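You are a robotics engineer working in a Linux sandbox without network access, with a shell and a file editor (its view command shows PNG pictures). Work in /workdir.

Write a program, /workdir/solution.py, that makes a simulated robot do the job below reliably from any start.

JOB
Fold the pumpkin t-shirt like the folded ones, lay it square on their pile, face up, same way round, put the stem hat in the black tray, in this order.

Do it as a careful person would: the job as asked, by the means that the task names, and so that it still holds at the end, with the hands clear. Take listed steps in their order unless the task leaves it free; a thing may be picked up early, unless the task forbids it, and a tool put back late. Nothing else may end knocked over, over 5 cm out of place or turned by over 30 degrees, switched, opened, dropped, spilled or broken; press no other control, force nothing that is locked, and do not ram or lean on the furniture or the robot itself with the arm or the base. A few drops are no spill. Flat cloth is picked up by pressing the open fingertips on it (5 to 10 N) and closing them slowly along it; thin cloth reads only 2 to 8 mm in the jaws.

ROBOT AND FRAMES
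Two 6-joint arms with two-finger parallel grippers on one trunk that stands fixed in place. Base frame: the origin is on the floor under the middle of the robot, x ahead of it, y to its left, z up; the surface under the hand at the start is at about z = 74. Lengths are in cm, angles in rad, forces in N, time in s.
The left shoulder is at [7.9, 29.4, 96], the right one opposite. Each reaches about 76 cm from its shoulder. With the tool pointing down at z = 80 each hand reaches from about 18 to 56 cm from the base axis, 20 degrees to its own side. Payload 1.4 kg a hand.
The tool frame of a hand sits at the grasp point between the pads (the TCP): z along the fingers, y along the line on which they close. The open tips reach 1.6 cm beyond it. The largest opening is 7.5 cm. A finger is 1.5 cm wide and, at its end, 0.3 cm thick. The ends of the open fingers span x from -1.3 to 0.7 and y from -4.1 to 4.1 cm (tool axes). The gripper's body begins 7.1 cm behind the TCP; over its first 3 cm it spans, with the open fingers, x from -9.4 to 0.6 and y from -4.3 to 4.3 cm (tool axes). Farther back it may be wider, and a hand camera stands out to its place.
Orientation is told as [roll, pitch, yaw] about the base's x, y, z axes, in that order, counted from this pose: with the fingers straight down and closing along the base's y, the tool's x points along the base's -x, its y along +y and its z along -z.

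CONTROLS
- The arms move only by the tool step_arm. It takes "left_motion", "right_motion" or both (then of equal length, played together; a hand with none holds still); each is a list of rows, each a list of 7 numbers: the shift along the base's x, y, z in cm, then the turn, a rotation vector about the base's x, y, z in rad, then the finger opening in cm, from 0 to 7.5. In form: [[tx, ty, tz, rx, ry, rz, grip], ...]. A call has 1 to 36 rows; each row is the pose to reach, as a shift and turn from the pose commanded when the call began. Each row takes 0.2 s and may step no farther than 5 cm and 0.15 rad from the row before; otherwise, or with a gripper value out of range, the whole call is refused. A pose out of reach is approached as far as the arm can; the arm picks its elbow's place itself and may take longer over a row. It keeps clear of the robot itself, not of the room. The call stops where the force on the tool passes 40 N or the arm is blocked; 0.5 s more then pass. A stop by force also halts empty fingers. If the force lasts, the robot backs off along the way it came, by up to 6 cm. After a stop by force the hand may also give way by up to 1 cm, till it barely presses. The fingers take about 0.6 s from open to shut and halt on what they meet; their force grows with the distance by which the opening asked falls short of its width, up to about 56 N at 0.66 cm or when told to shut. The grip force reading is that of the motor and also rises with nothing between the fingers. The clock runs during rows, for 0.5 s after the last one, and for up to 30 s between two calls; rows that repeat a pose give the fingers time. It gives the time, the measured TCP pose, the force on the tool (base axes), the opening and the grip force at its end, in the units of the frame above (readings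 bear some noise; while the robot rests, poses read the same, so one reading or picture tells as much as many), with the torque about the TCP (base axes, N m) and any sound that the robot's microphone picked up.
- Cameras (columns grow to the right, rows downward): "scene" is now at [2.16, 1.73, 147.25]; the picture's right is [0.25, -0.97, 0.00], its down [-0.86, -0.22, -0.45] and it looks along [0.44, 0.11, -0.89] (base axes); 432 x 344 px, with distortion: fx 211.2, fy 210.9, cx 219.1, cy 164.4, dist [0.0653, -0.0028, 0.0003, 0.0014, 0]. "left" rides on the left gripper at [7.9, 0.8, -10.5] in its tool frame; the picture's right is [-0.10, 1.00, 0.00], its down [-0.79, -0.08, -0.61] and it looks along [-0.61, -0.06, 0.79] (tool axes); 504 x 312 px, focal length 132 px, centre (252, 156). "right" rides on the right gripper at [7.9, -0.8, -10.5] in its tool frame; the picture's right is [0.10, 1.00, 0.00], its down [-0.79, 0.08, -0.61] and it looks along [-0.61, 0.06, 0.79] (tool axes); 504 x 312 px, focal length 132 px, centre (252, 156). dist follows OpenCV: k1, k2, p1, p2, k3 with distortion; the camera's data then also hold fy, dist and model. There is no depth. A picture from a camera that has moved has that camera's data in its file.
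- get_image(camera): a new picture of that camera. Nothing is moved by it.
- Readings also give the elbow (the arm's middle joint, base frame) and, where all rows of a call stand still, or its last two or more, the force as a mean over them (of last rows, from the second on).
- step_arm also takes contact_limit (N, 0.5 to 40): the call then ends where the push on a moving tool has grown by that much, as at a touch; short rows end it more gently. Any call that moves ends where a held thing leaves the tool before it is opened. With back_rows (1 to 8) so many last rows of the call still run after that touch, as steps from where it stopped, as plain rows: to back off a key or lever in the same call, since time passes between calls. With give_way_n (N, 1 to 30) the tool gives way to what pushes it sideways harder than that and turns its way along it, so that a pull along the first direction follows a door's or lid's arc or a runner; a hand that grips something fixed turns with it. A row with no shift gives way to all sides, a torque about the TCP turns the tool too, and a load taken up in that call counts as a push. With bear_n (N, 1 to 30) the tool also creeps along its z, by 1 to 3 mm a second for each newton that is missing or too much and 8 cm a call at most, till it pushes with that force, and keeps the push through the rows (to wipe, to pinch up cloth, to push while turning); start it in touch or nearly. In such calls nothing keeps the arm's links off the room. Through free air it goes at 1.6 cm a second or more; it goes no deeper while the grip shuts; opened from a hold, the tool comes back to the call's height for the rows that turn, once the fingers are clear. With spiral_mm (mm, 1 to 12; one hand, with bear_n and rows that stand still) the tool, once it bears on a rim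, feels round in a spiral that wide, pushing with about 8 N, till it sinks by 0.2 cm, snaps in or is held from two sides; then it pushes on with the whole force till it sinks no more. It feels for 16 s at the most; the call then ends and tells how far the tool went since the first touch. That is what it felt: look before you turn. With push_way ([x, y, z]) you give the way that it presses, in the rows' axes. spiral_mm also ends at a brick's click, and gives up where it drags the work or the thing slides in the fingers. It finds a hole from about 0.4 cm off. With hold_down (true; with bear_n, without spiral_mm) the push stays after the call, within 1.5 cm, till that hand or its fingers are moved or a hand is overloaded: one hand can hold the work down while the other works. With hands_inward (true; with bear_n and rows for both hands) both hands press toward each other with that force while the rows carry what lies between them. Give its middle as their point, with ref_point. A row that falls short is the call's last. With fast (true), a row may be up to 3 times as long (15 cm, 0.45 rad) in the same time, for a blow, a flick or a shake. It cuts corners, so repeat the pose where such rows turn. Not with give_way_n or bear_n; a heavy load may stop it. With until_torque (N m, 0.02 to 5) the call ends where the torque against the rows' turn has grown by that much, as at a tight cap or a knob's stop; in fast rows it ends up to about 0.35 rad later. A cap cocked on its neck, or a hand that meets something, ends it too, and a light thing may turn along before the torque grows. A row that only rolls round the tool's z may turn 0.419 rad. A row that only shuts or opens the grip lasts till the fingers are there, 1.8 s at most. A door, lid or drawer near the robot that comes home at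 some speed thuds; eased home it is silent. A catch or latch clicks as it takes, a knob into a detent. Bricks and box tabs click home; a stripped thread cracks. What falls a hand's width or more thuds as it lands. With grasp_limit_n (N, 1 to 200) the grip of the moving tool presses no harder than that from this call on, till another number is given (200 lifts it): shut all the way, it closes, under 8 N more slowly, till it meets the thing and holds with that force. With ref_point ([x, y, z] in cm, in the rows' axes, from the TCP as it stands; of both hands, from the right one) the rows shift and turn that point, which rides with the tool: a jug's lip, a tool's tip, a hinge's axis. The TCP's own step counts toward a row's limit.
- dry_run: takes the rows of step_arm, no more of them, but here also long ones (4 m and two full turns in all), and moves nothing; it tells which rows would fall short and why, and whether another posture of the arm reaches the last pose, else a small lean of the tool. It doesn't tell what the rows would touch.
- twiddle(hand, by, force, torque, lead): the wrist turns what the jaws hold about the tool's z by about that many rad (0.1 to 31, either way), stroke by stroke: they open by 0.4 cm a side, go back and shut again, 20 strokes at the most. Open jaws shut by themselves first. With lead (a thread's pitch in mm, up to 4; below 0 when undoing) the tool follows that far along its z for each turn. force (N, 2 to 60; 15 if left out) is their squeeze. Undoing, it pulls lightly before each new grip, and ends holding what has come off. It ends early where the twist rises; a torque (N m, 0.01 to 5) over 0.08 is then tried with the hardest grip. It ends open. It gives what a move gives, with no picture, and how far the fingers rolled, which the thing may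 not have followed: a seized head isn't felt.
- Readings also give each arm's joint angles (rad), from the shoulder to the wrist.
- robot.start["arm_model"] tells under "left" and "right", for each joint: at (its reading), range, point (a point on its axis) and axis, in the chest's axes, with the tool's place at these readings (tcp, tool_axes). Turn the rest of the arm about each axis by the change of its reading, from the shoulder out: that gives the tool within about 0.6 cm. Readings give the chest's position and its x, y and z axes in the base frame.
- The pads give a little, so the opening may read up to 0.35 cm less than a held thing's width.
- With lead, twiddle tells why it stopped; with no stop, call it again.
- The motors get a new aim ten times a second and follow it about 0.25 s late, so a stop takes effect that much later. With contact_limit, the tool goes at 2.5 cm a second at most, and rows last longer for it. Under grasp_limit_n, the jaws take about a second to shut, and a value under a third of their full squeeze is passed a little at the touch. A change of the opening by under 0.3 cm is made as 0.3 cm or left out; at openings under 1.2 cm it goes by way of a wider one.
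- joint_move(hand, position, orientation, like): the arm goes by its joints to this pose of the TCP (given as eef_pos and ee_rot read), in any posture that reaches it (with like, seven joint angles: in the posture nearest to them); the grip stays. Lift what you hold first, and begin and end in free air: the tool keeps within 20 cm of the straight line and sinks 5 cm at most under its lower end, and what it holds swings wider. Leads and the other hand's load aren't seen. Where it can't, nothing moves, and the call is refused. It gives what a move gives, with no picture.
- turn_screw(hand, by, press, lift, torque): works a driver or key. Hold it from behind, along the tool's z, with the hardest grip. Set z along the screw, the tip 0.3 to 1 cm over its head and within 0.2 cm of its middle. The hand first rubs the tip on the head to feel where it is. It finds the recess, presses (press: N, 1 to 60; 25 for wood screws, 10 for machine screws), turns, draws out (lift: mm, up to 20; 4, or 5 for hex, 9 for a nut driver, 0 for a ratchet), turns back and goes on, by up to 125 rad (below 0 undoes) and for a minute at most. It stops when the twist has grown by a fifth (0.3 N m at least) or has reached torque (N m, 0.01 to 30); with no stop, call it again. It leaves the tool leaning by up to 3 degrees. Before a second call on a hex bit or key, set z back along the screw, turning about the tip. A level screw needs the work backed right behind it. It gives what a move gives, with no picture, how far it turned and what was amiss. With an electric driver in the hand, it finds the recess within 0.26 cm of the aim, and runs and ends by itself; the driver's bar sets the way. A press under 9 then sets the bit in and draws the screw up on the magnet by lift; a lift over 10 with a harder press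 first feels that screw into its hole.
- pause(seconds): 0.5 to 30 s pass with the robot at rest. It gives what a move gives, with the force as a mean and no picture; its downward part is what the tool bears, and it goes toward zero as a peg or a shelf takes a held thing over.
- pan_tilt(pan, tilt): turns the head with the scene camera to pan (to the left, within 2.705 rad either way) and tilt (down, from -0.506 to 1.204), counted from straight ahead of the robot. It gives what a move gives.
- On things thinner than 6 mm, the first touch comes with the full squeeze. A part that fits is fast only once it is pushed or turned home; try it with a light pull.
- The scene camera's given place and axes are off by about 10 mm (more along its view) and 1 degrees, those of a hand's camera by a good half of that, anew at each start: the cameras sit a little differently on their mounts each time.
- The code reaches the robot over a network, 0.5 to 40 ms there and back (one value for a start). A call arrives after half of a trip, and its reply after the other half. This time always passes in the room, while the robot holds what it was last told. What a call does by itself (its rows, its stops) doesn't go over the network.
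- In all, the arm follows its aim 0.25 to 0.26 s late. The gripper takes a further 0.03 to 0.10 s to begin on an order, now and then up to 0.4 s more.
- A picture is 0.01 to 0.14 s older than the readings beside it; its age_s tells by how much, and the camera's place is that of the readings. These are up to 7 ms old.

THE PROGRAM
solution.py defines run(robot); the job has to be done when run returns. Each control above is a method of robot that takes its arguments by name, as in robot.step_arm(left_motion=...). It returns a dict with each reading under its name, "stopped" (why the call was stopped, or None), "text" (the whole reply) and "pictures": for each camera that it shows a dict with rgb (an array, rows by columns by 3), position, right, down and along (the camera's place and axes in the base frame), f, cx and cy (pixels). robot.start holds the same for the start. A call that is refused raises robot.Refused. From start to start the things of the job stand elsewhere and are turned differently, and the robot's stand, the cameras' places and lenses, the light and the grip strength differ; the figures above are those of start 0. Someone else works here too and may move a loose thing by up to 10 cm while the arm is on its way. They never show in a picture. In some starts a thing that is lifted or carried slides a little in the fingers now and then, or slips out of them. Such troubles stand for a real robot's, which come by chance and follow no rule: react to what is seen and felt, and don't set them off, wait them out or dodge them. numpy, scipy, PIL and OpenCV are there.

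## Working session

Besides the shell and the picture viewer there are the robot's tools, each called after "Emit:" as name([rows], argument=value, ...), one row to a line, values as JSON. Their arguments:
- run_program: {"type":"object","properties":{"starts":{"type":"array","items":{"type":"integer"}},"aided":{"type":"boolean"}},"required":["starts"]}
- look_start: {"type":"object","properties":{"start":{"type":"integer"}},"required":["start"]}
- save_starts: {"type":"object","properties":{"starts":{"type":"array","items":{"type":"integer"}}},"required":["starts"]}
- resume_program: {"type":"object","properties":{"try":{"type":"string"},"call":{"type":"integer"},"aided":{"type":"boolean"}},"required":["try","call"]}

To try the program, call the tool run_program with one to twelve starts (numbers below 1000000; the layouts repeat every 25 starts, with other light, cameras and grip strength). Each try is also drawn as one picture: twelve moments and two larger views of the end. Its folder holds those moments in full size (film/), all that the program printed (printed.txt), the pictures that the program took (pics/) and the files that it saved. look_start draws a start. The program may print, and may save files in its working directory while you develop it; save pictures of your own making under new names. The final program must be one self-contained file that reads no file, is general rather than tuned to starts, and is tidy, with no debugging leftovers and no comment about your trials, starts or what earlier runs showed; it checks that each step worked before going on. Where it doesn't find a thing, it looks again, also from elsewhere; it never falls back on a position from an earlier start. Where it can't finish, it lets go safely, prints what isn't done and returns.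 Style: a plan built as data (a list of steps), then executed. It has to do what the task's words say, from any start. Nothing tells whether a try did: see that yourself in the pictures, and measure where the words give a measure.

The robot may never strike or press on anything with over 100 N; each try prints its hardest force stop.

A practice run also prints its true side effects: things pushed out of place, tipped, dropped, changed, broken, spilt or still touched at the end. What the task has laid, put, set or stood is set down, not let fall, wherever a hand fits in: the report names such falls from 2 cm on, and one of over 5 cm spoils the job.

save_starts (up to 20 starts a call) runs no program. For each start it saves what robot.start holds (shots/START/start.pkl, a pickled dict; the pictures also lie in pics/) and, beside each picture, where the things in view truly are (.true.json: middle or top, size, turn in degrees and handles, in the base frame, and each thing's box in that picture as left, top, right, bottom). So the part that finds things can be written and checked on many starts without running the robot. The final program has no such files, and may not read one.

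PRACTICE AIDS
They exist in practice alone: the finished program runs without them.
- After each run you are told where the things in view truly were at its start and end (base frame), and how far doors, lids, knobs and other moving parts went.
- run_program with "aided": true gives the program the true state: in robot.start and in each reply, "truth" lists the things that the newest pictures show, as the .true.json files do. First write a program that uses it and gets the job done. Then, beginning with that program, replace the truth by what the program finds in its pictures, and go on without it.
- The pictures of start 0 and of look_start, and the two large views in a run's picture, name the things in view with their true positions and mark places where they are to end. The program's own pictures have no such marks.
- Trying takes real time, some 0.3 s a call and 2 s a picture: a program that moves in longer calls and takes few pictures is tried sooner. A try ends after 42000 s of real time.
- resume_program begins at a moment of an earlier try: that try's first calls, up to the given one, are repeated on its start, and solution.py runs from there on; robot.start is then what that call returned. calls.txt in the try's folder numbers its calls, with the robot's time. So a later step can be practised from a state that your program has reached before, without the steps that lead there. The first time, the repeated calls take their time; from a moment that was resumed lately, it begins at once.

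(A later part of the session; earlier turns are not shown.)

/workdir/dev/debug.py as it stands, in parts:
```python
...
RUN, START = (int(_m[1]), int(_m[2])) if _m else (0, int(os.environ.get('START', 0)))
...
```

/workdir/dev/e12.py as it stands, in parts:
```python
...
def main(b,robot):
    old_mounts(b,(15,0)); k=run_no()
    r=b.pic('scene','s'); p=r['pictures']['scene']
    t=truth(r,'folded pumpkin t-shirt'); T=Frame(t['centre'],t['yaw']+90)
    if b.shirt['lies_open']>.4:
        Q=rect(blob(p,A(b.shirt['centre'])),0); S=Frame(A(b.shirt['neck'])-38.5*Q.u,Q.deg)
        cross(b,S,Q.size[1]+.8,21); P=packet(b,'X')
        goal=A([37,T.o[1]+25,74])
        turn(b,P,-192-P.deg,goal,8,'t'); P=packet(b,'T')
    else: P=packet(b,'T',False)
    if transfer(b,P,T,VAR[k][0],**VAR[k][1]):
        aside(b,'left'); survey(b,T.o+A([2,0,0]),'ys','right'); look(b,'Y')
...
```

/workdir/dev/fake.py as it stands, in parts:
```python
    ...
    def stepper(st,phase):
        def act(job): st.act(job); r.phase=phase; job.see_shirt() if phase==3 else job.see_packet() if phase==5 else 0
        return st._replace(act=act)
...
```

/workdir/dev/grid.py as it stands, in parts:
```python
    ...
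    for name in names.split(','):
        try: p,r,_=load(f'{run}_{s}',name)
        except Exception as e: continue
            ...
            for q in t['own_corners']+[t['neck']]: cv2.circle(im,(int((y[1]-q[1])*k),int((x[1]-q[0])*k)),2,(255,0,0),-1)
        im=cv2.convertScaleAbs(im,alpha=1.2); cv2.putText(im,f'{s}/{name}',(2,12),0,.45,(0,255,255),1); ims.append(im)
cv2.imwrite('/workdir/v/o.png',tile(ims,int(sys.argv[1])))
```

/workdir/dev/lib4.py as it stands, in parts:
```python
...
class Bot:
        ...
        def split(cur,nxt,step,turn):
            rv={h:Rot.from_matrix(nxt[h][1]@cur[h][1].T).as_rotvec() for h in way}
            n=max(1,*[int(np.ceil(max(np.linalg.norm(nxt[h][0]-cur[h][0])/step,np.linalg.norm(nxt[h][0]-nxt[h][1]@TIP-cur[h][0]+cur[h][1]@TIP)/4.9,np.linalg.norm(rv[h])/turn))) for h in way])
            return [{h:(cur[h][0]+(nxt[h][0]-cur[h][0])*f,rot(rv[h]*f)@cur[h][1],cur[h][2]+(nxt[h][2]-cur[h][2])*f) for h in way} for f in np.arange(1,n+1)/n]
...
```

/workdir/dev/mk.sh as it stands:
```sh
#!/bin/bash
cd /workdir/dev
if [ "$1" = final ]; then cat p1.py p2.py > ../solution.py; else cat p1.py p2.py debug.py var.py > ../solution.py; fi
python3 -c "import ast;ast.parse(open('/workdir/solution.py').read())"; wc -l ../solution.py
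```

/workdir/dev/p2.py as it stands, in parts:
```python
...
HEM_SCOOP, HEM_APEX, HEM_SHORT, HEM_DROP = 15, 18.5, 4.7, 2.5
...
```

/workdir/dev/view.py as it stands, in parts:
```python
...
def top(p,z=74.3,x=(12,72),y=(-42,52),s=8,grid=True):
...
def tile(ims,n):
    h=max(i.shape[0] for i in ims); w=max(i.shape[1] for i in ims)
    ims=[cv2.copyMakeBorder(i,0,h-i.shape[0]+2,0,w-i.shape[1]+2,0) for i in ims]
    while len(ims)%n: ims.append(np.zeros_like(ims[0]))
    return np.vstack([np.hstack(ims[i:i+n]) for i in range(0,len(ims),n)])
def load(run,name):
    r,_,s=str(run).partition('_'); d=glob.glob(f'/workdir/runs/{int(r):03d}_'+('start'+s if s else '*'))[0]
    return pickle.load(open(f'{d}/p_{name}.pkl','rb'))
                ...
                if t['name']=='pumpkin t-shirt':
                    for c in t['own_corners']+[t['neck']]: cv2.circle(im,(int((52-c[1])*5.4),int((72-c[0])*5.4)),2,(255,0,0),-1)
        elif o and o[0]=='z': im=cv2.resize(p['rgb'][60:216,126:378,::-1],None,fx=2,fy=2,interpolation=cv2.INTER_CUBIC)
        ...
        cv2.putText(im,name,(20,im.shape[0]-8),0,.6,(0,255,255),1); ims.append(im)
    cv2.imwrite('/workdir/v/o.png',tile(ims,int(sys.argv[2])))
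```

```bash
cd /workdir/dev; sed -i "s/def act(job): st.act(job); r.phase=phase;/def act(job): job.bias=np.array([1.3,.5,0]); st.act(job); r.phase=phase;/" fake.py; python3 fake.py 0; grep -E "^==|after|PRINT" /tmp/f/log.txt | tail -16; sed -n '/== 6/,/== 7/p' /tmp/f/log.txt | cut -c1-150
```

```text
0 t 175
== 3 fold the right side in (call 26) bias [1.3 0.5]
  > after: True shirt [17.82 18.3 ] -0.1 out [12.66  8.97] [ 1.69 -9.05]
== 4 pull the hem clear of the robot (call 43) bias [1.3 0.5]
  > after: True shirt [22.17 18.54] -1.2 out [4.15 9.05] [ 1.02 -9.02]
== 5 tuck in what sticks out (call 52) bias [1.3 0.5]
  > after: True shirt [22.17 18.54] -1.2 out [4.15 9.05] [ 1.02 -9.02]
== 6 fold the hem up to the collar (call 52) bias [1.3 0.5]
  > after: True shirt [22.17 18.54] -1.2 box [42.97 19.19] -2.0 [18.11 16.6   0.98]
== 7 turn the folded shirt round (call 82) bias [1.3 0.5]
  > after: True shirt [22.17 18.54] -1.2 box [37.88 10.62] 0.0 [18.49 16.93  0.99]
== 8 measure the pile (call 92) bias [1.3 0.5]
  > after: True shirt [22.17 18.54] -1.2 box [37.88 10.62] 0.0 [18.49 16.93  0.99]
== 9 lay the shirt on the pile (call 101) bias [1.3 0.5]
  > after: True shirt [22.17 18.54] -1.2 box [37.88 10.62] 0.0 [18.49 16.93  0.99]
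== 10 put the hat in the tray (call 130) bias [1.3 0.5]
  > after: True shirt [22.17 18.54] -1.2 box [37.88 10.62] 0.0 [18.49 16.93  0.99]
== 6 fold the hem up to the collar (call 52) bias [1.3 0.5]
53 pic 6s0
54 [67] come l[24.1 25.6 85. ][8 -25 -94] F[-1 0 0] o5.5/0 r[23.8 12.2 83. ][-8 -25 92] F[0 0 0] o5.5/0 
  !! 
55 pic 6l0
56 pic 6r0
57 [68] over_edges l[24.1 25.6 79.5][8 -25 -94] F[-1 0 0] o5.5/0 r[23.8 12.2 77.5][-8 -25 92] F[0 0 0] o5.5/0 
  !! 
58 pic 6l1
59 pic 6r1
60 [69] over_edges l[24.1 25.6 77.6][8 -25 -94] F[-1 0 0] o3.8/0 r[23.8 12.2 75.6][-8 -25 92] F[0 0 0] o3.8/0 
  !! 
61 [71] press l[24.1 25.6 74.4][8 -25 -94] F[-1 0 0] o3.8/0 r[23.8 12.2 74.4][-8 -25 92] F[0 0 0] o3.8/0 
  !! 
62 pic 6l2
63 pic 6r2
64 [73] pinch_up l[26.1 25.6 74.4][16 -24 -98] F[-1 0 0] o0.8/0 r[25.9 12.2 74.4][-16 -24 96] F[0 0 0] o0.8/0 
  !! 
65 [74] pinch_up l[26.4 25.6 76.4][16 -24 -98] F[-1 0 0] o0.8/0 r[26.2 12.2 77.4][-16 -24 96] F[0 0 0] o0.8/0 
  !! 
  > take_edge [13.4  0. ]
66 [76] carry l[26.1 26.7 92.5][11 -25 -96] F[-1 0 0] o0.8/0 r[25.8 11.3 92.5][-11 -25 93] F[0 0 0] o0.8/0 
  !! 
67 pic 6l3
68 pic 6r3
69 [78] carry l[37.4 26.5 87.5][6 -25 -94] F[-1 0 0] o0.8/0 r[37.1 11.1 87.5][-6 -25 91] F[0 0 0] o0.8/0 
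  !! 
70 pic 6l4
71 pic 6r4
72 [79] carry l[43.9 26.3 81. ][0 -25 -91] F[-1 0 0] o0.8/0 r[43.6 10.9 81. ][0 -26 89] F[0 0 0] o0.8/0 
  !! 
73 pic 6l5
74 pic 6r5
75 [80] carry l[48.4 26.2 76.5][0 -25 -91] F[-1 0 0] o0.8/0 r[48.1 10.8 76.5][0 -35 89] F[0 0 0] o0.8/0 
  !! 
76 pic 6l6
77 [82] release l[50.5 27.9 82.1][0 -25 -91] F[-1 0 0] o2.5/0 r[50.1 8.5 81.8][-2 -37 90] F[0 0 0] o2.5/0 
  !! 
78 pic 6l7
79 [83] part_hands l[47.6 33.9 85.1][0 -25 -91] F[-1 0 0] o2.5/0 r[46.9 2.6 84.8][-2 -37 90] F[0 0 0] o2.5/0 
  !! 
80 [84] rise l[47.6 33.9 86.5][0 -25 -91] F[-1 0 0] o2.5/0 r[46.9 2.6 87.5][-2 -37 90] F[0 0 0] o2.5/0 
  !! 
81 [89] park l[24. 50. 98.5][0 -17 45] F[-1 0 0] o4.0/0 r[24. -45. 99.5][-3 -16 -30] F[0 0 0] o4.0/0 
  !! 
82 pic 6s1
  > after: True shirt [22.17 18.54] -1.2 box [42.97 19.19] -2.0 [18.11 16.6   0.98]
== 7 turn the folded shirt round (call 82) bias [1.3 0.5]
```

```bash
cd /workdir/dev; cat > var.py <<'EOF'
if START % 2: HEM_SCOOP = 0
EOF
./mk.sh; python3 fake.py 1 3 10
```

```text
1163 ../solution.py
1 t 174
3 t 165
10 t 163
```

Emit:
run_program(starts=[50,51,52,53,54,55,56,57,58,59,60,61], aided=true)

```text
start 50: the program ran to its end; ended at 205 s after 168 calls; force stops 0; side effects: none; picture: runs/020_start50/film.png
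truly, at the start (base frame, cm): pumpkin t-shirt middle [39.7, 18.5, 74.2], its own corners (two of the hem, then the upper outer ends) [[19.2, 3.4, 74.2], [19.2, 33.6, 74.3], [49.8, 41.5, 74.3], [49.8, -4.5, 74.3]], the middle of its top edge [57.7, 18.5, 74.2], 100% lying open; stem hat middle [62.2, -5.8, 76.3], turned 137.0 degrees; tray top [47.7, -21.5, 74.4], turned -90.0 degrees; folded pumpkin t-shirt middle [28.5, -16.6, 77.0], turned -89.0 degrees; folded pumpkin t-shirt middle [29.2, -17.2, 75.0], turned -91.0 degrees; black tray middle [47.7, -21.5, 74.9], turned -90.0 degrees; red tie bar middle [55.7, -63.8, 75.2], turned 0.0 degrees
truly, at the end (base frame, cm): pumpkin t-shirt middle [30.3, -16.1, 79.8], its own corners (two of the hem, then the upper outer ends) [[38.4, -12.8, 81.1], [37.5, -22.3, 79.6], [31.0, -12.2, 81.4], [34.5, -17.4, 79.0]], the middle of its top edge [38.1, -14.2, 80.3], 26% lying open; stem hat middle [48.0, -21.8, 76.7], turned -173.0 degrees; tray top [47.7, -21.5, 74.4], turned -90.0 degrees; blue plug middle [40.2, 49.6, 74.7], turned 90.0 degrees; yellow plug middle [44.2, 56.6, 74.7], turned 90.0 degrees; red plug middle [48.2, 49.3, 74.7], turned 90.0 degrees; folded pumpkin t-shirt middle [28.5, -16.6, 77.0], turned -89.0 degrees; folded pumpkin t-shirt middle [29.2, -17.2, 75.0], turned -91.0 degrees; black tray middle [47.7, -21.5, 74.9], turned -90.0 degrees; red tie bar middle [55.7, -63.8, 75.2], turned 0.0 degrees

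start 51: the program ran to its end; ended at 183 s after 140 calls; force stops 2, the hardest at 52 N; side effects: none; picture: runs/020_start51/film.png
truly, at the start (base frame, cm): pumpkin t-shirt middle [41.1, 25.0, 74.2], its own corners (two of the hem, then the upper outer ends) [[20.3, 10.3, 74.2], [20.8, 40.4, 74.3], [51.5, 47.9, 74.3], [50.8, 1.8, 74.3]], the middle of its top edge [59.1, 24.7, 74.2], 100% lying open; stem hat middle [57.7, 2.3, 76.3], turned -64.0 degrees; tray top [47.7, -16.5, 74.4], turned -90.0 degrees; red tie bar middle [55.7, -58.8, 75.2], turned 0.0 degrees; blue eye lever middle [56.5, -63.5, 75.3], turned 0.0 degrees; blue eye lever middle [56.5, -68.5, 75.3], turned 0.0 degrees; eyeball middle [65.7, -60.8, 75.7], turned -125.0 degrees; folded pumpkin t-shirt middle [28.0, -11.1, 77.0], turned -90.0 degrees; black tray middle [47.7, -16.5, 74.9], turned -90.0 degrees; folded pumpkin t-shirt middle [28.6, -11.7, 75.0], turned -93.0 degrees; eyeball middle [65.7, -68.0, 75.7], turned -65.0 degrees
truly, at the end (base frame, cm): pumpkin t-shirt middle [43.0, 25.2, 75.1], its own corners (two of the hem, then the upper outer ends) [[34.2, 27.0, 75.4], [39.0, 18.2, 75.9], [38.2, 29.0, 74.5], [40.3, 21.3, 75.5]], the middle of its top edge [33.3, 23.4, 74.2], 28% lying open; stem hat middle [57.7, 2.3, 76.3], turned -64.0 degrees; tray top [47.7, -16.5, 74.4], turned -90.0 degrees; blue plug middle [40.2, 54.6, 74.7], turned 90.0 degrees; yellow plug middle [44.2, 61.6, 74.7], turned 90.0 degrees; red plug middle [48.2, 54.3, 74.7], turned 90.0 degrees; black plug middle [36.2, 75.3, 74.7], turned 90.0 degrees; folded pumpkin t-shirt middle [28.0, -11.1, 77.0], turned -90.0 degrees; folded pumpkin t-shirt middle [28.6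, -11.7, 75.0], turned -93.0 degrees; red tie bar middle [55.7, -58.8, 75.2], turned 0.0 degrees; blue eye lever middle [56.5, -63.5, 75.3], turned 0.0 degrees
Trouble in 'lay the shirt on the pile': stopped in row 7 (left hand): the force on the tool passed its limit at 52 N (the readings are from after the stop); the commanded pose is now the measured one
Trouble in 'lay the shirt on the pile': stopped in row 6 (left hand): the force on the tool passed its limit at 51 N (the readings are from after the stop); the commanded pose is now the measured one
Not done: lay the shirt on the pile; put the hat in the tray

start 52: the program ran to its end; ended at 222 s after 178 calls; force stops 2, the hardest at 48 N; side effects: none; picture: runs/020_start52/film.png
truly, at the start (base frame, cm): pumpkin t-shirt middle [38.0, 15.1, 74.2], its own corners (two of the hem, then the upper outer ends) [[18.2, -0.8, 74.2], [16.8, 29.3, 74.3], [47.1, 38.6, 74.3], [49.1, -7.4, 74.3]], the middle of its top edge [56.0, 15.9, 74.2], 100% lying open; stem hat middle [56.0, -11.6, 76.3], turned -92.0 degrees; tray top [47.7, -26.5, 74.4], turned -90.0 degrees; folded pumpkin t-shirt middle [28.5, -21.6, 77.0], turned -89.0 degrees; folded pumpkin t-shirt middle [29.2, -22.2, 75.0], turned -91.0 degrees; black tray middle [47.7, -26.5, 74.9], turned -90.0 degrees; blue plug middle [40.2, 44.6, 74.7], turned 90.0 degrees; red plug middle [48.2, 44.3, 74.7], turned 90.0 degrees
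truly, at the end (base frame, cm): pumpkin t-shirt middle [41.6, 11.5, 75.1], its own corners (two of the hem, then the upper outer ends) [[33.6, 13.5, 74.6], [33.0, 6.3, 75.2], [39.4, 16.7, 74.6], [38.4, 6.3, 75.4]], the middle of its top edge [31.2, 11.9, 74.2], 27% lying open; stem hat middle [56.0, -11.6, 76.3], turned -92.0 degrees; tray top [47.7, -26.5, 74.4], turned -90.0 degrees; blue plug middle [40.2, 44.6, 74.7], turned 90.0 degrees; folded pumpkin t-shirt middle [28.5, -21.6, 77.0], turned -89.0 degrees; black plug middle [36.2, 65.3, 74.7], turned 90.0 degrees; yellow plug middle [44.2, 51.6, 74.7], turned 90.0 degrees; folded pumpkin t-shirt middle [29.2, -22.2, 75.0], turned -91.0 degrees; red plug middle [48.2, 44.3, 74.7], turned 90.0 degrees; black tray middle [47.7, -26.5, 74.9], turned -90.0 degrees; black lead middle [35.5, 79.6, 74.6]
Trouble in 'lay the shirt on the pile': stopped in row 6 (left hand): the force on the tool passed its limit at 46 N (the readings are from after the stop); the commanded pose is now the measured one
Trouble in 'lay the shirt on the pile': stopped in row 6 (left hand): the force on the tool passed its limit at 48 N (the readings are from after the stop); the commanded pose is now the measured one
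Not done: lay the shirt on the pile; put the hat in the tray

start 53: the program ran to its end; ended at 189 s after 157 calls; force stops 2, the hardest at 51 N; side effects: none; picture: runs/020_start53/film.png
truly, at the start (base frame, cm): pumpkin t-shirt middle [43.6, 9.3, 74.2], its own corners (two of the hem, then the upper outer ends) [[23.3, -6.0, 74.2], [22.9, 24.1, 74.3], [53.4, 32.4, 74.3], [54.0, -13.6, 74.3]], the middle of its top edge [61.6, 9.5, 74.2], 100% lying open; stem hat middle [60.7, -19.6, 76.3], turned -112.0 degrees; tray top [52.7, -31.5, 74.4], turned -90.0 degrees; folded pumpkin t-shirt middle [33.3, -25.8, 77.0], turned -90.0 degrees; folded pumpkin t-shirt middle [33.9, -26.4, 75.0], turned -92.0 degrees; black tray middle [52.7, -31.5, 74.9], turned -90.0 degrees; blue plug middle [45.2, 39.6, 74.7], turned 90.0 degrees
truly, at the end (base frame, cm): pumpkin t-shirt middle [42.8, 8.2, 75.2], its own corners (two of the hem, then the upper outer ends) [[37.1, 12.8, 76.1], [34.8, 3.7, 74.9], [39.8, 11.0, 74.6], [37.7, 4.3, 75.5]], the middle of its top edge [33.2, 5.9, 74.2], 29% lying open; stem hat middle [60.7, -19.6, 76.3], turned -112.0 degrees; tray top [52.7, -31.5, 74.4], turned -90.0 degrees; folded pumpkin t-shirt middle [33.3, -25.8, 77.0], turned -90.0 degrees; folded pumpkin t-shirt middle [33.9, -26.4, 75.0], turned -92.0 degrees; black plug middle [41.2, 60.3, 74.7], turned 90.0 degrees; blue plug middle [45.2, 39.6, 74.7], turned 90.0 degrees; yellow plug middle [49.2, 46.6, 74.7], turned 90.0 degrees; red plug middle [53.2, 39.3, 74.7], turned 90.0 degrees; black tray middle [52.7, -31.5, 74.9], turned -90.0 degrees
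Trouble in 'lay the shirt on the pile': stopped in row 7 (left hand): the force on the tool passed its limit at 51 N (the readings are from after the stop); the commanded pose is now the measured one
Trouble in 'lay the shirt on the pile': stopped in row 6 (right hand): the force on the tool passed its limit at 40 N (the readings are from after the stop); the commanded pose is now the measured one
Not done: lay the shirt on the pile; put the hat in the tray

start 54: the program ran to its end; ended at 253 s after 195 calls; force stops 0; side effects: none; picture: runs/020_start54/film.png
truly, at the start (base frame, cm): pumpkin t-shirt middle [40.0, 9.7, 74.2], its own corners (two of the hem, then the upper outer ends) [[19.6, -5.5, 74.2], [19.4, 24.6, 74.2], [49.9, 32.8, 74.3], [50.2, -13.2, 74.3]], the middle of its top edge [58.0, 9.8, 74.2], 100% lying open; stem hat middle [55.1, -15.7, 76.3], turned -140.0 degrees; tray top [47.7, -31.5, 74.4], turned -90.0 degrees; folded pumpkin t-shirt middle [28.1, -23.9, 77.0], turned -92.0 degrees; folded pumpkin t-shirt middle [28.7, -24.6, 75.0], turned -94.0 degrees; black tray middle [47.7, -31.5, 74.9], turned -90.0 degrees; blue plug middle [40.2, 39.6, 74.7], turned 90.0 degrees; red plug middle [48.2, 39.3, 74.7], turned 90.0 degrees
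truly, at the end (base frame, cm): pumpkin t-shirt middle [29.1, -24.3, 79.9], its own corners (two of the hem, then the upper outer ends) [[35.0, -19.2, 79.7], [36.8, -27.3, 78.8], [31.2, -17.6, 80.1], [33.8, -29.5, 79.5]], the middle of its top edge [33.8, -22.4, 81.4], 21% lying open; stem hat middle [46.9, -31.5, 76.7], turned -164.0 degrees; tray top [47.7, -31.5, 74.4], turned -90.0 degrees; black plug middle [36.2, 60.3, 74.7], turned 90.0 degrees; folded pumpkin t-shirt middle [28.1, -23.9, 77.0], turned -92.0 degrees; blue plug middle [40.2, 39.6, 74.7], turned 90.0 degrees; yellow plug middle [44.2, 46.6, 74.7], turned 90.0 degrees; folded pumpkin t-shirt middle [28.7, -24.6, 75.0], turned -94.0 degrees; black lead middle [35.5, 74.6, 74.6]; red plug middle [48.2, 39.3, 74.7], turned 90.0 degrees; black tray middle [47.7, -31.5, 74.9], turned -90.0 degrees

start 55: the program ran to its end; ended at 209 s after 167 calls; force stops 1, the hardest at 40 N; side effects: none; picture: runs/020_start55/film.png
truly, at the start (base frame, cm): pumpkin t-shirt middle [38.0, 20.1, 74.2], its own corners (two of the hem, then the upper outer ends) [[18.2, 4.1, 74.2], [16.8, 34.2, 74.2], [46.9, 43.6, 74.3], [49.2, -2.4, 74.3]], the middle of its top edge [56.0, 21.0, 74.2], 100% lying open; stem hat middle [52.9, -11.2, 76.3], turned -96.0 degrees; tray top [47.7, -21.5, 74.4], turned -90.0 degrees; red tie bar middle [55.7, -63.8, 75.2], turned 0.0 degrees; blue eye lever middle [56.5, -68.5, 75.3], turned 0.0 degrees; folded pumpkin t-shirt middle [27.6, -14.7, 77.0], turned -89.0 degrees; blue eye lever middle [56.5, -73.5, 75.3], turned 0.0 degrees; folded pumpkin t-shirt middle [28.3, -15.4, 75.0], turned -92.0 degrees; blue plug middle [40.2, 49.6,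 74.7], turned 90.0 degrees; black tray middle [47.7, -21.5, 74.9], turned -90.0 degrees; eyeball middle [65.7, -65.8, 75.7], turned -125.0 degrees; red plug middle [48.2, 49.3, 74.7], turned 90.0 degrees; eyeball middle [65.7, -73.0, 75.7], turned -65.0 degrees
truly, at the end (base frame, cm): pumpkin t-shirt middle [28.4, -15.4, 79.7], its own corners (two of the hem, then the upper outer ends) [[34.3, -12.1, 81.4], [35.9, -20.8, 82.0], [28.9, -11.6, 80.4], [30.5, -16.9, 79.1]], the middle of its top edge [33.5, -16.2, 81.7], 24% lying open; stem hat middle [49.3, -22.6, 76.7], turned -102.0 degrees; tray top [47.7, -21.5, 74.4], turned -90.0 degrees; blue plug middle [40.2, 49.6, 74.7], turned 90.0 degrees; yellow plug middle [44.2, 56.6, 74.7], turned 90.0 degrees; red plug middle [48.2, 49.3, 74.7], turned 90.0 degrees; folded pumpkin t-shirt middle [27.6, -14.7, 77.0], turned -89.0 degrees; folded pumpkin t-shirt middle [28.3, -15.4, 75.0], turned -92.0 degrees; black tray middle [47.7, -21.5, 74.9], turned -90.0 degrees; black lead middle [35.5, 84.6, 74.6]; red tie bar middle [55.7, -63.8, 75.2], turned 0.0 degrees
Trouble in 'lay the shirt on the pile': stopped in row 2 (left hand): the force on the tool passed its limit at 40 N (the readings are from after the stop); the commanded pose is now the measured one

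start 56: the program ran to its end; ended at 276 s after 240 calls; force stops 0; side effects: none; picture: runs/020_start56/film.png
truly, at the start (base frame, cm): pumpkin t-shirt middle [42.7, 19.8, 74.2], its own corners (two of the hem, then the upper outer ends) [[21.7, 5.3, 74.2], [22.6, 35.4, 74.3], [53.5, 42.5, 74.3], [52.1, -3.5, 74.3]], the middle of its top edge [60.7, 19.3, 74.2], 100% lying open; stem hat middle [58.6, -9.2, 76.3], turned -106.0 degrees; tray top [52.7, -21.5, 74.4], turned -90.0 degrees; folded pumpkin t-shirt middle [33.1, -16.1, 77.0], turned -88.0 degrees; folded pumpkin t-shirt middle [33.8, -16.7, 75.0], turned -90.0 degrees; black tray middle [52.7, -21.5, 74.9], turned -90.0 degrees; blue plug middle [45.2, 49.6, 74.7], turned 90.0 degrees; red plug middle [53.2, 49.3, 74.7], turned 90.0 degrees
truly, at the end (base frame, cm): pumpkin t-shirt middle [34.6, -16.9, 79.8], its own corners (two of the hem, then the upper outer ends) [[40.2, -11.3, 81.5], [42.5, -21.9, 81.2], [34.2, -12.9, 80.6], [35.4, -19.9, 80.0]], the middle of its top edge [41.0, -16.1, 81.2], 24% lying open; stem hat middle [53.8, -23.4, 76.7], turned -26.0 degrees; tray top [51.4, -24.6, 74.4], turned -106.0 degrees; blue plug middle [45.2, 49.6, 74.7], turned 90.0 degrees; yellow plug middle [49.2, 56.6, 74.7], turned 90.0 degrees; folded pumpkin t-shirt middle [33.1, -16.1, 77.0], turned -88.0 degrees; black plug middle [41.2, 70.3, 74.7], turned 90.0 degrees; folded pumpkin t-shirt middle [33.8, -16.7, 75.0], turned -90.0 degrees; red plug middle [53.2, 49.3, 74.7], turned 90.0 degrees; black tray middle [51.4, -24.6, 74.9], turned -106.0 degrees
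Trouble in 'put the hat in the tray': the fingers missed the hat
Trouble in 'put the hat in the tray': the fingers missed the hat
Trouble in 'put the hat in the tray': the tray is not to be seen
Trouble in 'put the hat in the tray': the tray is not to be seen
Trouble in 'put the hat in the tray': the tray is not to be seen
Trouble in 'put the hat in the tray': the tray is not to be seen
Not done: put the hat in the tray

start 57: the program ran to its end; ended at 14 s after 17 calls; force stops 0; side effects: none; picture: runs/020_start57/film.png
truly, at the start (base frame, cm): pumpkin t-shirt middle [39.7, 23.5, 74.2], its own corners (two of the hem, then the upper outer ends) [[19.2, 8.4, 74.2], [19.2, 38.6, 74.3], [49.8, 46.5, 74.3], [49.8, 0.5, 74.3]], the middle of its top edge [57.7, 23.5, 74.2], 100% lying open; stem hat middle [52.7, -5.8, 76.3], turned -72.0 degrees; tray top [47.7, -16.5, 74.4], turned -90.0 degrees; folded pumpkin t-shirt middle [28.2, -11.6, 77.0], turned -87.0 degrees; folded pumpkin t-shirt middle [28.9, -12.2, 75.0], turned -89.0 degrees; red tie bar middle [55.7, -58.8, 75.2], turned 0.0 degrees; black tray middle [47.7, -16.5, 74.9], turned -90.0 degrees; blue eye lever middle [56.5, -63.5, 75.3], turned 0.0 degrees
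truly, at the end (base frame, cm): pumpkin t-shirt middle [39.7, 23.5, 74.2], its own corners (two of the hem, then the upper outer ends) [[19.2, 8.4, 74.2], [19.2, 38.6, 74.3], [49.8, 46.5, 74.3], [49.8, 0.5, 74.3]], the middle of its top edge [57.7, 23.5, 74.2], 100% lying open; stem hat middle [52.7, -5.8, 76.3], turned -72.0 degrees; tray top [47.7, -16.5, 74.4], turned -90.0 degrees; blue plug middle [40.2, 54.6, 74.7], turned 90.0 degrees; yellow plug middle [44.2, 61.6, 74.7], turned 90.0 degrees; red plug middle [48.2, 54.3, 74.7], turned 90.0 degrees; black plug middle [36.2, 75.3, 74.7], turned 90.0 degrees; folded pumpkin t-shirt middle [28.2, -11.6, 77.0], turned -87.0 degrees; folded pumpkin t-shirt middle [28.9, -12.2, 75.0], turned -89.0 degrees; red tie bar middle [55.7, -58.8, 75.2], turned 0.0 degrees; black tray middle [47.7, -16.5, 74.9], turned -90.0 degrees
Trouble in 'find the shirt and the pile': the shirt is not to be seen
Trouble in 'find the shirt and the pile': the shirt is not to be seen
Not done: find the shirt and the pile; check the hand cameras; fold the left side in; fold the right side in; pull the hem clear of the robot; tuck in what sticks out; fold the hem up to the collar; turn the folded shirt round; measure the pile; lay the shirt on the pile; put the hat in the tray

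start 58: the program ran to its end; ended at 182 s after 142 calls; force stops 2, the hardest at 41 N; side effects: none; picture: runs/020_start58/film.png
truly, at the start (base frame, cm): pumpkin t-shirt middle [44.3, 14.6, 74.2], its own corners (two of the hem, then the upper outer ends) [[24.4, -1.3, 74.2], [23.2, 28.8, 74.3], [53.5, 38.0, 74.3], [55.3, -8.0, 74.3]], the middle of its top edge [62.3, 15.3, 74.2], 100% lying open; stem hat middle [60.3, -15.6, 76.3], turned 111.0 degrees; tray top [52.7, -26.5, 74.4], turned -90.0 degrees; folded pumpkin t-shirt middle [33.4, -19.4, 77.0], turned -85.0 degrees; folded pumpkin t-shirt middle [34.1, -19.8, 75.0], turned -87.0 degrees; black tray middle [52.7, -26.5, 74.9], turned -90.0 degrees; blue plug middle [45.2, 44.6, 74.7], turned 90.0 degrees
truly, at the end (base frame, cm): pumpkin t-shirt middle [43.2, 10.7, 75.2], its own corners (two of the hem, then the upper outer ends) [[34.5, 9.4, 74.7], [37.2, 4.7, 75.9], [38.6, 16.7, 74.8], [42.4, 4.2, 75.4]], the middle of its top edge [33.4, 10.5, 74.3], 24% lying open; stem hat middle [60.3, -15.6, 76.3], turned 111.0 degrees; tray top [52.7, -26.5, 74.4], turned -90.0 degrees; blue plug middle [45.2, 44.6, 74.7], turned 90.0 degrees; black plug middle [41.2, 65.3, 74.7], turned 90.0 degrees; yellow plug middle [49.2, 51.6, 74.7], turned 90.0 degrees; folded pumpkin t-shirt middle [33.4, -19.4, 77.0], turned -85.0 degrees; folded pumpkin t-shirt middle [34.1, -19.8, 75.0], turned -87.0 degrees; red plug middle [53.2, 44.3, 74.7], turned 90.0 degrees; black tray middle [52.7, -26.5, 74.9], turned -90.0 degrees
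Trouble in 'lay the shirt on the pile': stopped in row 2 (left hand): the force on the tool passed its limit at 41 N (the readings are from after the stop); the commanded pose is now the measured one
Trouble in 'lay the shirt on the pile': stopped in row 4 (left hand): the force on the tool passed its limit at 40 N (the readings are from after the stop); the commanded pose is now the measured one
Not done: lay the shirt on the pile; put the hat in the tray

start 59: the program ran to its end; ended at 231 s after 183 calls; force stops 1, the hardest at 52 N; side effects: none; picture: runs/020_start59/film.png
truly, at the start (base frame, cm): pumpkin t-shirt middle [37.7, 25.2, 74.2], its own corners (two of the hem, then the upper outer ends) [[17.7, 9.5, 74.2], [16.7, 39.6, 74.2], [47.0, 48.6, 74.3], [48.5, 2.5, 74.3]], the middle of its top edge [55.7, 25.8, 74.2], 100% lying open; stem hat middle [55.5, 1.6, 76.3], turned 169.0 degrees; tray top [47.7, -16.5, 74.4], turned -90.0 degrees; folded pumpkin t-shirt middle [28.2, -9.8, 77.0], turned -89.0 degrees; folded pumpkin t-shirt middle [28.8, -10.5, 75.0], turned -92.0 degrees; black tray middle [47.7, -16.5, 74.9], turned -90.0 degrees; blue plug middle [40.2, 54.6, 74.7], turned 90.0 degrees; red plug middle [48.2, 54.3, 74.7], turned 90.0 degrees
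truly, at the end (base frame, cm): pumpkin t-shirt middle [30.1, -10.0, 79.9], its own corners (two of the hem, then the upper outer ends) [[36.2, -5.2, 79.2], [38.5, -10.3, 80.9], [30.1, -4.3, 81.0], [33.7, -14.9, 79.3]], the middle of its top edge [37.1, -10.7, 81.1], 21% lying open; stem hat middle [46.9, -16.6, 76.7], turned -175.0 degrees; tray top [47.7, -16.5, 74.4], turned -90.0 degrees; blue plug middle [40.2, 54.6, 74.7], turned 90.0 degrees; yellow plug middle [44.2, 61.6, 74.7], turned 90.0 degrees; red plug middle [48.2, 54.3, 74.7], turned 90.0 degrees; folded pumpkin t-shirt middle [28.2, -9.8, 77.0], turned -89.0 degrees; folded pumpkin t-shirt middle [28.8, -10.5, 75.0], turned -92.0 degrees; red tie bar middle [55.7, -58.8, 75.2], turned 0.0 degrees; black tray middle [47.7, -16.5, 74.9], turned -90.0 degrees
Trouble in 'lay the shirt on the pile': stopped in row 6 (left hand): the force on the tool passed its limit at 52 N (the readings are from after the stop); the commanded pose is now the measured one

start 60: the program ran to its end; ended at 256 s after 212 calls; force stops 2, the hardest at 43 N; side effects: none; picture: runs/020_start60/film.png
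truly, at the start (base frame, cm): pumpkin t-shirt middle [47.3, 14.7, 74.2], its own corners (two of the hem, then the upper outer ends) [[26.2, 0.4, 74.2], [27.4, 30.5, 74.2], [58.2, 37.3, 74.3], [56.5, -8.7, 74.3]], the middle of its top edge [65.3, 14.0, 74.2], 100% lying open; stem hat middle [56.9, -14.4, 76.3], turned -6.0 degrees; tray top [52.7, -26.5, 74.4], turned -90.0 degrees; folded pumpkin t-shirt middle [32.7, -19.5, 77.0], turned -89.0 degrees; folded pumpkin t-shirt middle [33.4, -20.2, 75.0], turned -92.0 degrees; black tray middle [52.7, -26.5, 74.9], turned -90.0 degrees
truly, at the end (base frame, cm): pumpkin t-shirt middle [42.1, 13.6, 75.2], its own corners (two of the hem, then the upper outer ends) [[35.8, 12.8, 75.9], [37.9, 8.8, 76.0], [37.8, 19.6, 75.2], [36.5, 12.4, 75.9]], the middle of its top edge [31.5, 12.3, 74.2], 24% lying open; stem hat middle [56.9, -14.4, 76.3], turned -6.0 degrees; tray top [52.7, -26.5, 74.4], turned -90.0 degrees; blue plug middle [45.2, 44.6, 74.7], turned 90.0 degrees; black plug middle [41.2, 65.3, 74.7], turned 90.0 degrees; folded pumpkin t-shirt middle [32.7, -19.5, 77.0], turned -89.0 degrees; yellow plug middle [49.2, 51.6, 74.7], turned 90.0 degrees; folded pumpkin t-shirt middle [33.4, -20.2, 75.0], turned -92.0 degrees; red plug middle [53.2, 44.3, 74.7], turned 90.0 degrees; black tray middle [52.7, -26.5, 74.9], turned -90.0 degrees
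Trouble in 'fold the hem up to the collar': the fingers do not get hold of the cloth
Trouble in 'lay the shirt on the pile': stopped in row 2 (left hand): the force on the tool passed its limit at 40 N (the readings are from after the stop); the commanded pose is now the measured one
Trouble in 'lay the shirt on the pile': stopped in row 7 (left hand): the force on the tool passed its limit at 43 N (the readings are from after the stop); the commanded pose is now the measured one
Not done: lay the shirt on the pile; put the hat in the tray

start 61: the program ran to its end; ended at 206 s after 171 calls; force stops 2, the hardest at 55 N; side effects: none; picture: runs/020_start61/film.png
truly, at the start (base frame, cm): pumpkin t-shirt middle [40.7, 10.6, 74.2], its own corners (two of the hem, then the upper outer ends) [[20.2, -4.5, 74.2], [20.1, 25.6, 74.2], [50.7, 33.7, 74.3], [50.9, -12.4, 74.3]], the middle of its top edge [58.7, 10.7, 74.2], 100% lying open; stem hat middle [63.7, -19.2, 76.3], turned 158.0 degrees; tray top [52.7, -31.5, 74.4], turned -90.0 degrees; folded pumpkin t-shirt middle [32.9, -23.2, 77.0], turned -85.0 degrees; folded pumpkin t-shirt middle [33.6, -23.7, 75.0], turned -88.0 degrees; black tray middle [52.7, -31.5, 74.9], turned -90.0 degrees; blue plug middle [45.2, 39.6, 74.7], turned 90.0 degrees; red plug middle [53.2, 39.3, 74.7], turned 90.0 degrees
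truly, at the end (base frame, cm): pumpkin t-shirt middle [42.6, 10.4, 75.3], its own corners (two of the hem, then the upper outer ends) [[33.6, 10.9, 74.4], [34.8, 7.5, 76.2], [40.0, 16.1, 74.6], [42.2, 7.1, 76.5]], the middle of its top edge [33.0, 10.8, 74.2], 25% lying open; stem hat middle [63.7, -19.2, 76.3], turned 158.0 degrees; tray top [52.7, -31.5, 74.4], turned -90.0 degrees; folded pumpkin t-shirt middle [32.9, -23.2, 77.0], turned -85.0 degrees; black plug middle [41.2, 60.3, 74.7], turned 90.0 degrees; folded pumpkin t-shirt middle [33.6, -23.7, 75.0], turned -88.0 degrees; blue plug middle [45.2, 39.6, 74.7], turned 90.0 degrees; yellow plug middle [49.2, 46.6, 74.7], turned 90.0 degrees; red plug middle [53.2, 39.3, 74.7], turned 90.0 degrees; black tray middle [52.7, -31.5, 74.9], turned -90.0 degrees
Trouble in 'lay the shirt on the pile': stopped in row 6 (left hand): the force on the tool passed its limit at 51 N (the readings are from after the stop); the commanded pose is now the measured one
Trouble in 'lay the shirt on the pile': stopped in row 6 (left hand): the force on the tool passed its limit at 55 N (the readings are from after the stop); the commanded pose is now the measured one
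Not done: lay the shirt on the pile; put the hat in the tray
```

```bash
cd /workdir/dev; cat > sv.py <<'EOF'
# sv.py cols run/names/starts : cropped top views round the shirt (names like S5)
from view import *
ims=[]
for spec in sys.argv[2:]:
  run,names,starts=spec.split('/')
  if '-' in starts: a,b=starts.split('-'); starts=','.join(map(str,range(int(a),int(b)+1)))
  for name in names.split(','):
    for s in starts.split(','):
        try: p,r,_=load(f'{run}_{s}',name)
        except Exception as e: continue
        T=[t for t in r.get('truth',[]) if t['name']=='pumpkin t-shirt']; c=T[0]['centre'] if T else [40,10,74]
        long=T and T[0]['lies_open']>.38; hx=23 if long else 14; hy=(25 if T[0]['lies_open']>.7 else 14) if T else 14
        x=(int(c[0]-hx),int(c[0]+hx)); y=(int(c[1]-hy),int(c[1]+hy)); k=float(os.environ.get('K',6.2))
        im=top(p,z=max(74.3,c[2]+.5),s=k,x=x,y=y,grid=False)
        for t in T:
            for q in t['own_corners']+[t['neck']]: cv2.circle(im,(int((y[1]-q[1])*k),int((x[1]-q[0])*k)),2,(255,0,0),-1)
        im=cv2.convertScaleAbs(im,alpha=1.2); cv2.putText(im,f'{s}/{name}',(2,12),0,.45,(0,255,255),1); ims.append(im)
cols=int(sys.argv[1]); rows=[tile(ims[i:i+cols],cols) for i in range(0,len(ims),cols)]; w=max(r.shape[1] for r in rows)
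cv2.imwrite('/workdir/v/o.png',np.vstack([cv2.copyMakeBorder(r,0,0,0,w-r.shape[1],0) for r in rows]))
EOF
python3 sv.py 11 20/S3,S6,S7,S9/50-61
```

```text
(no output)
```

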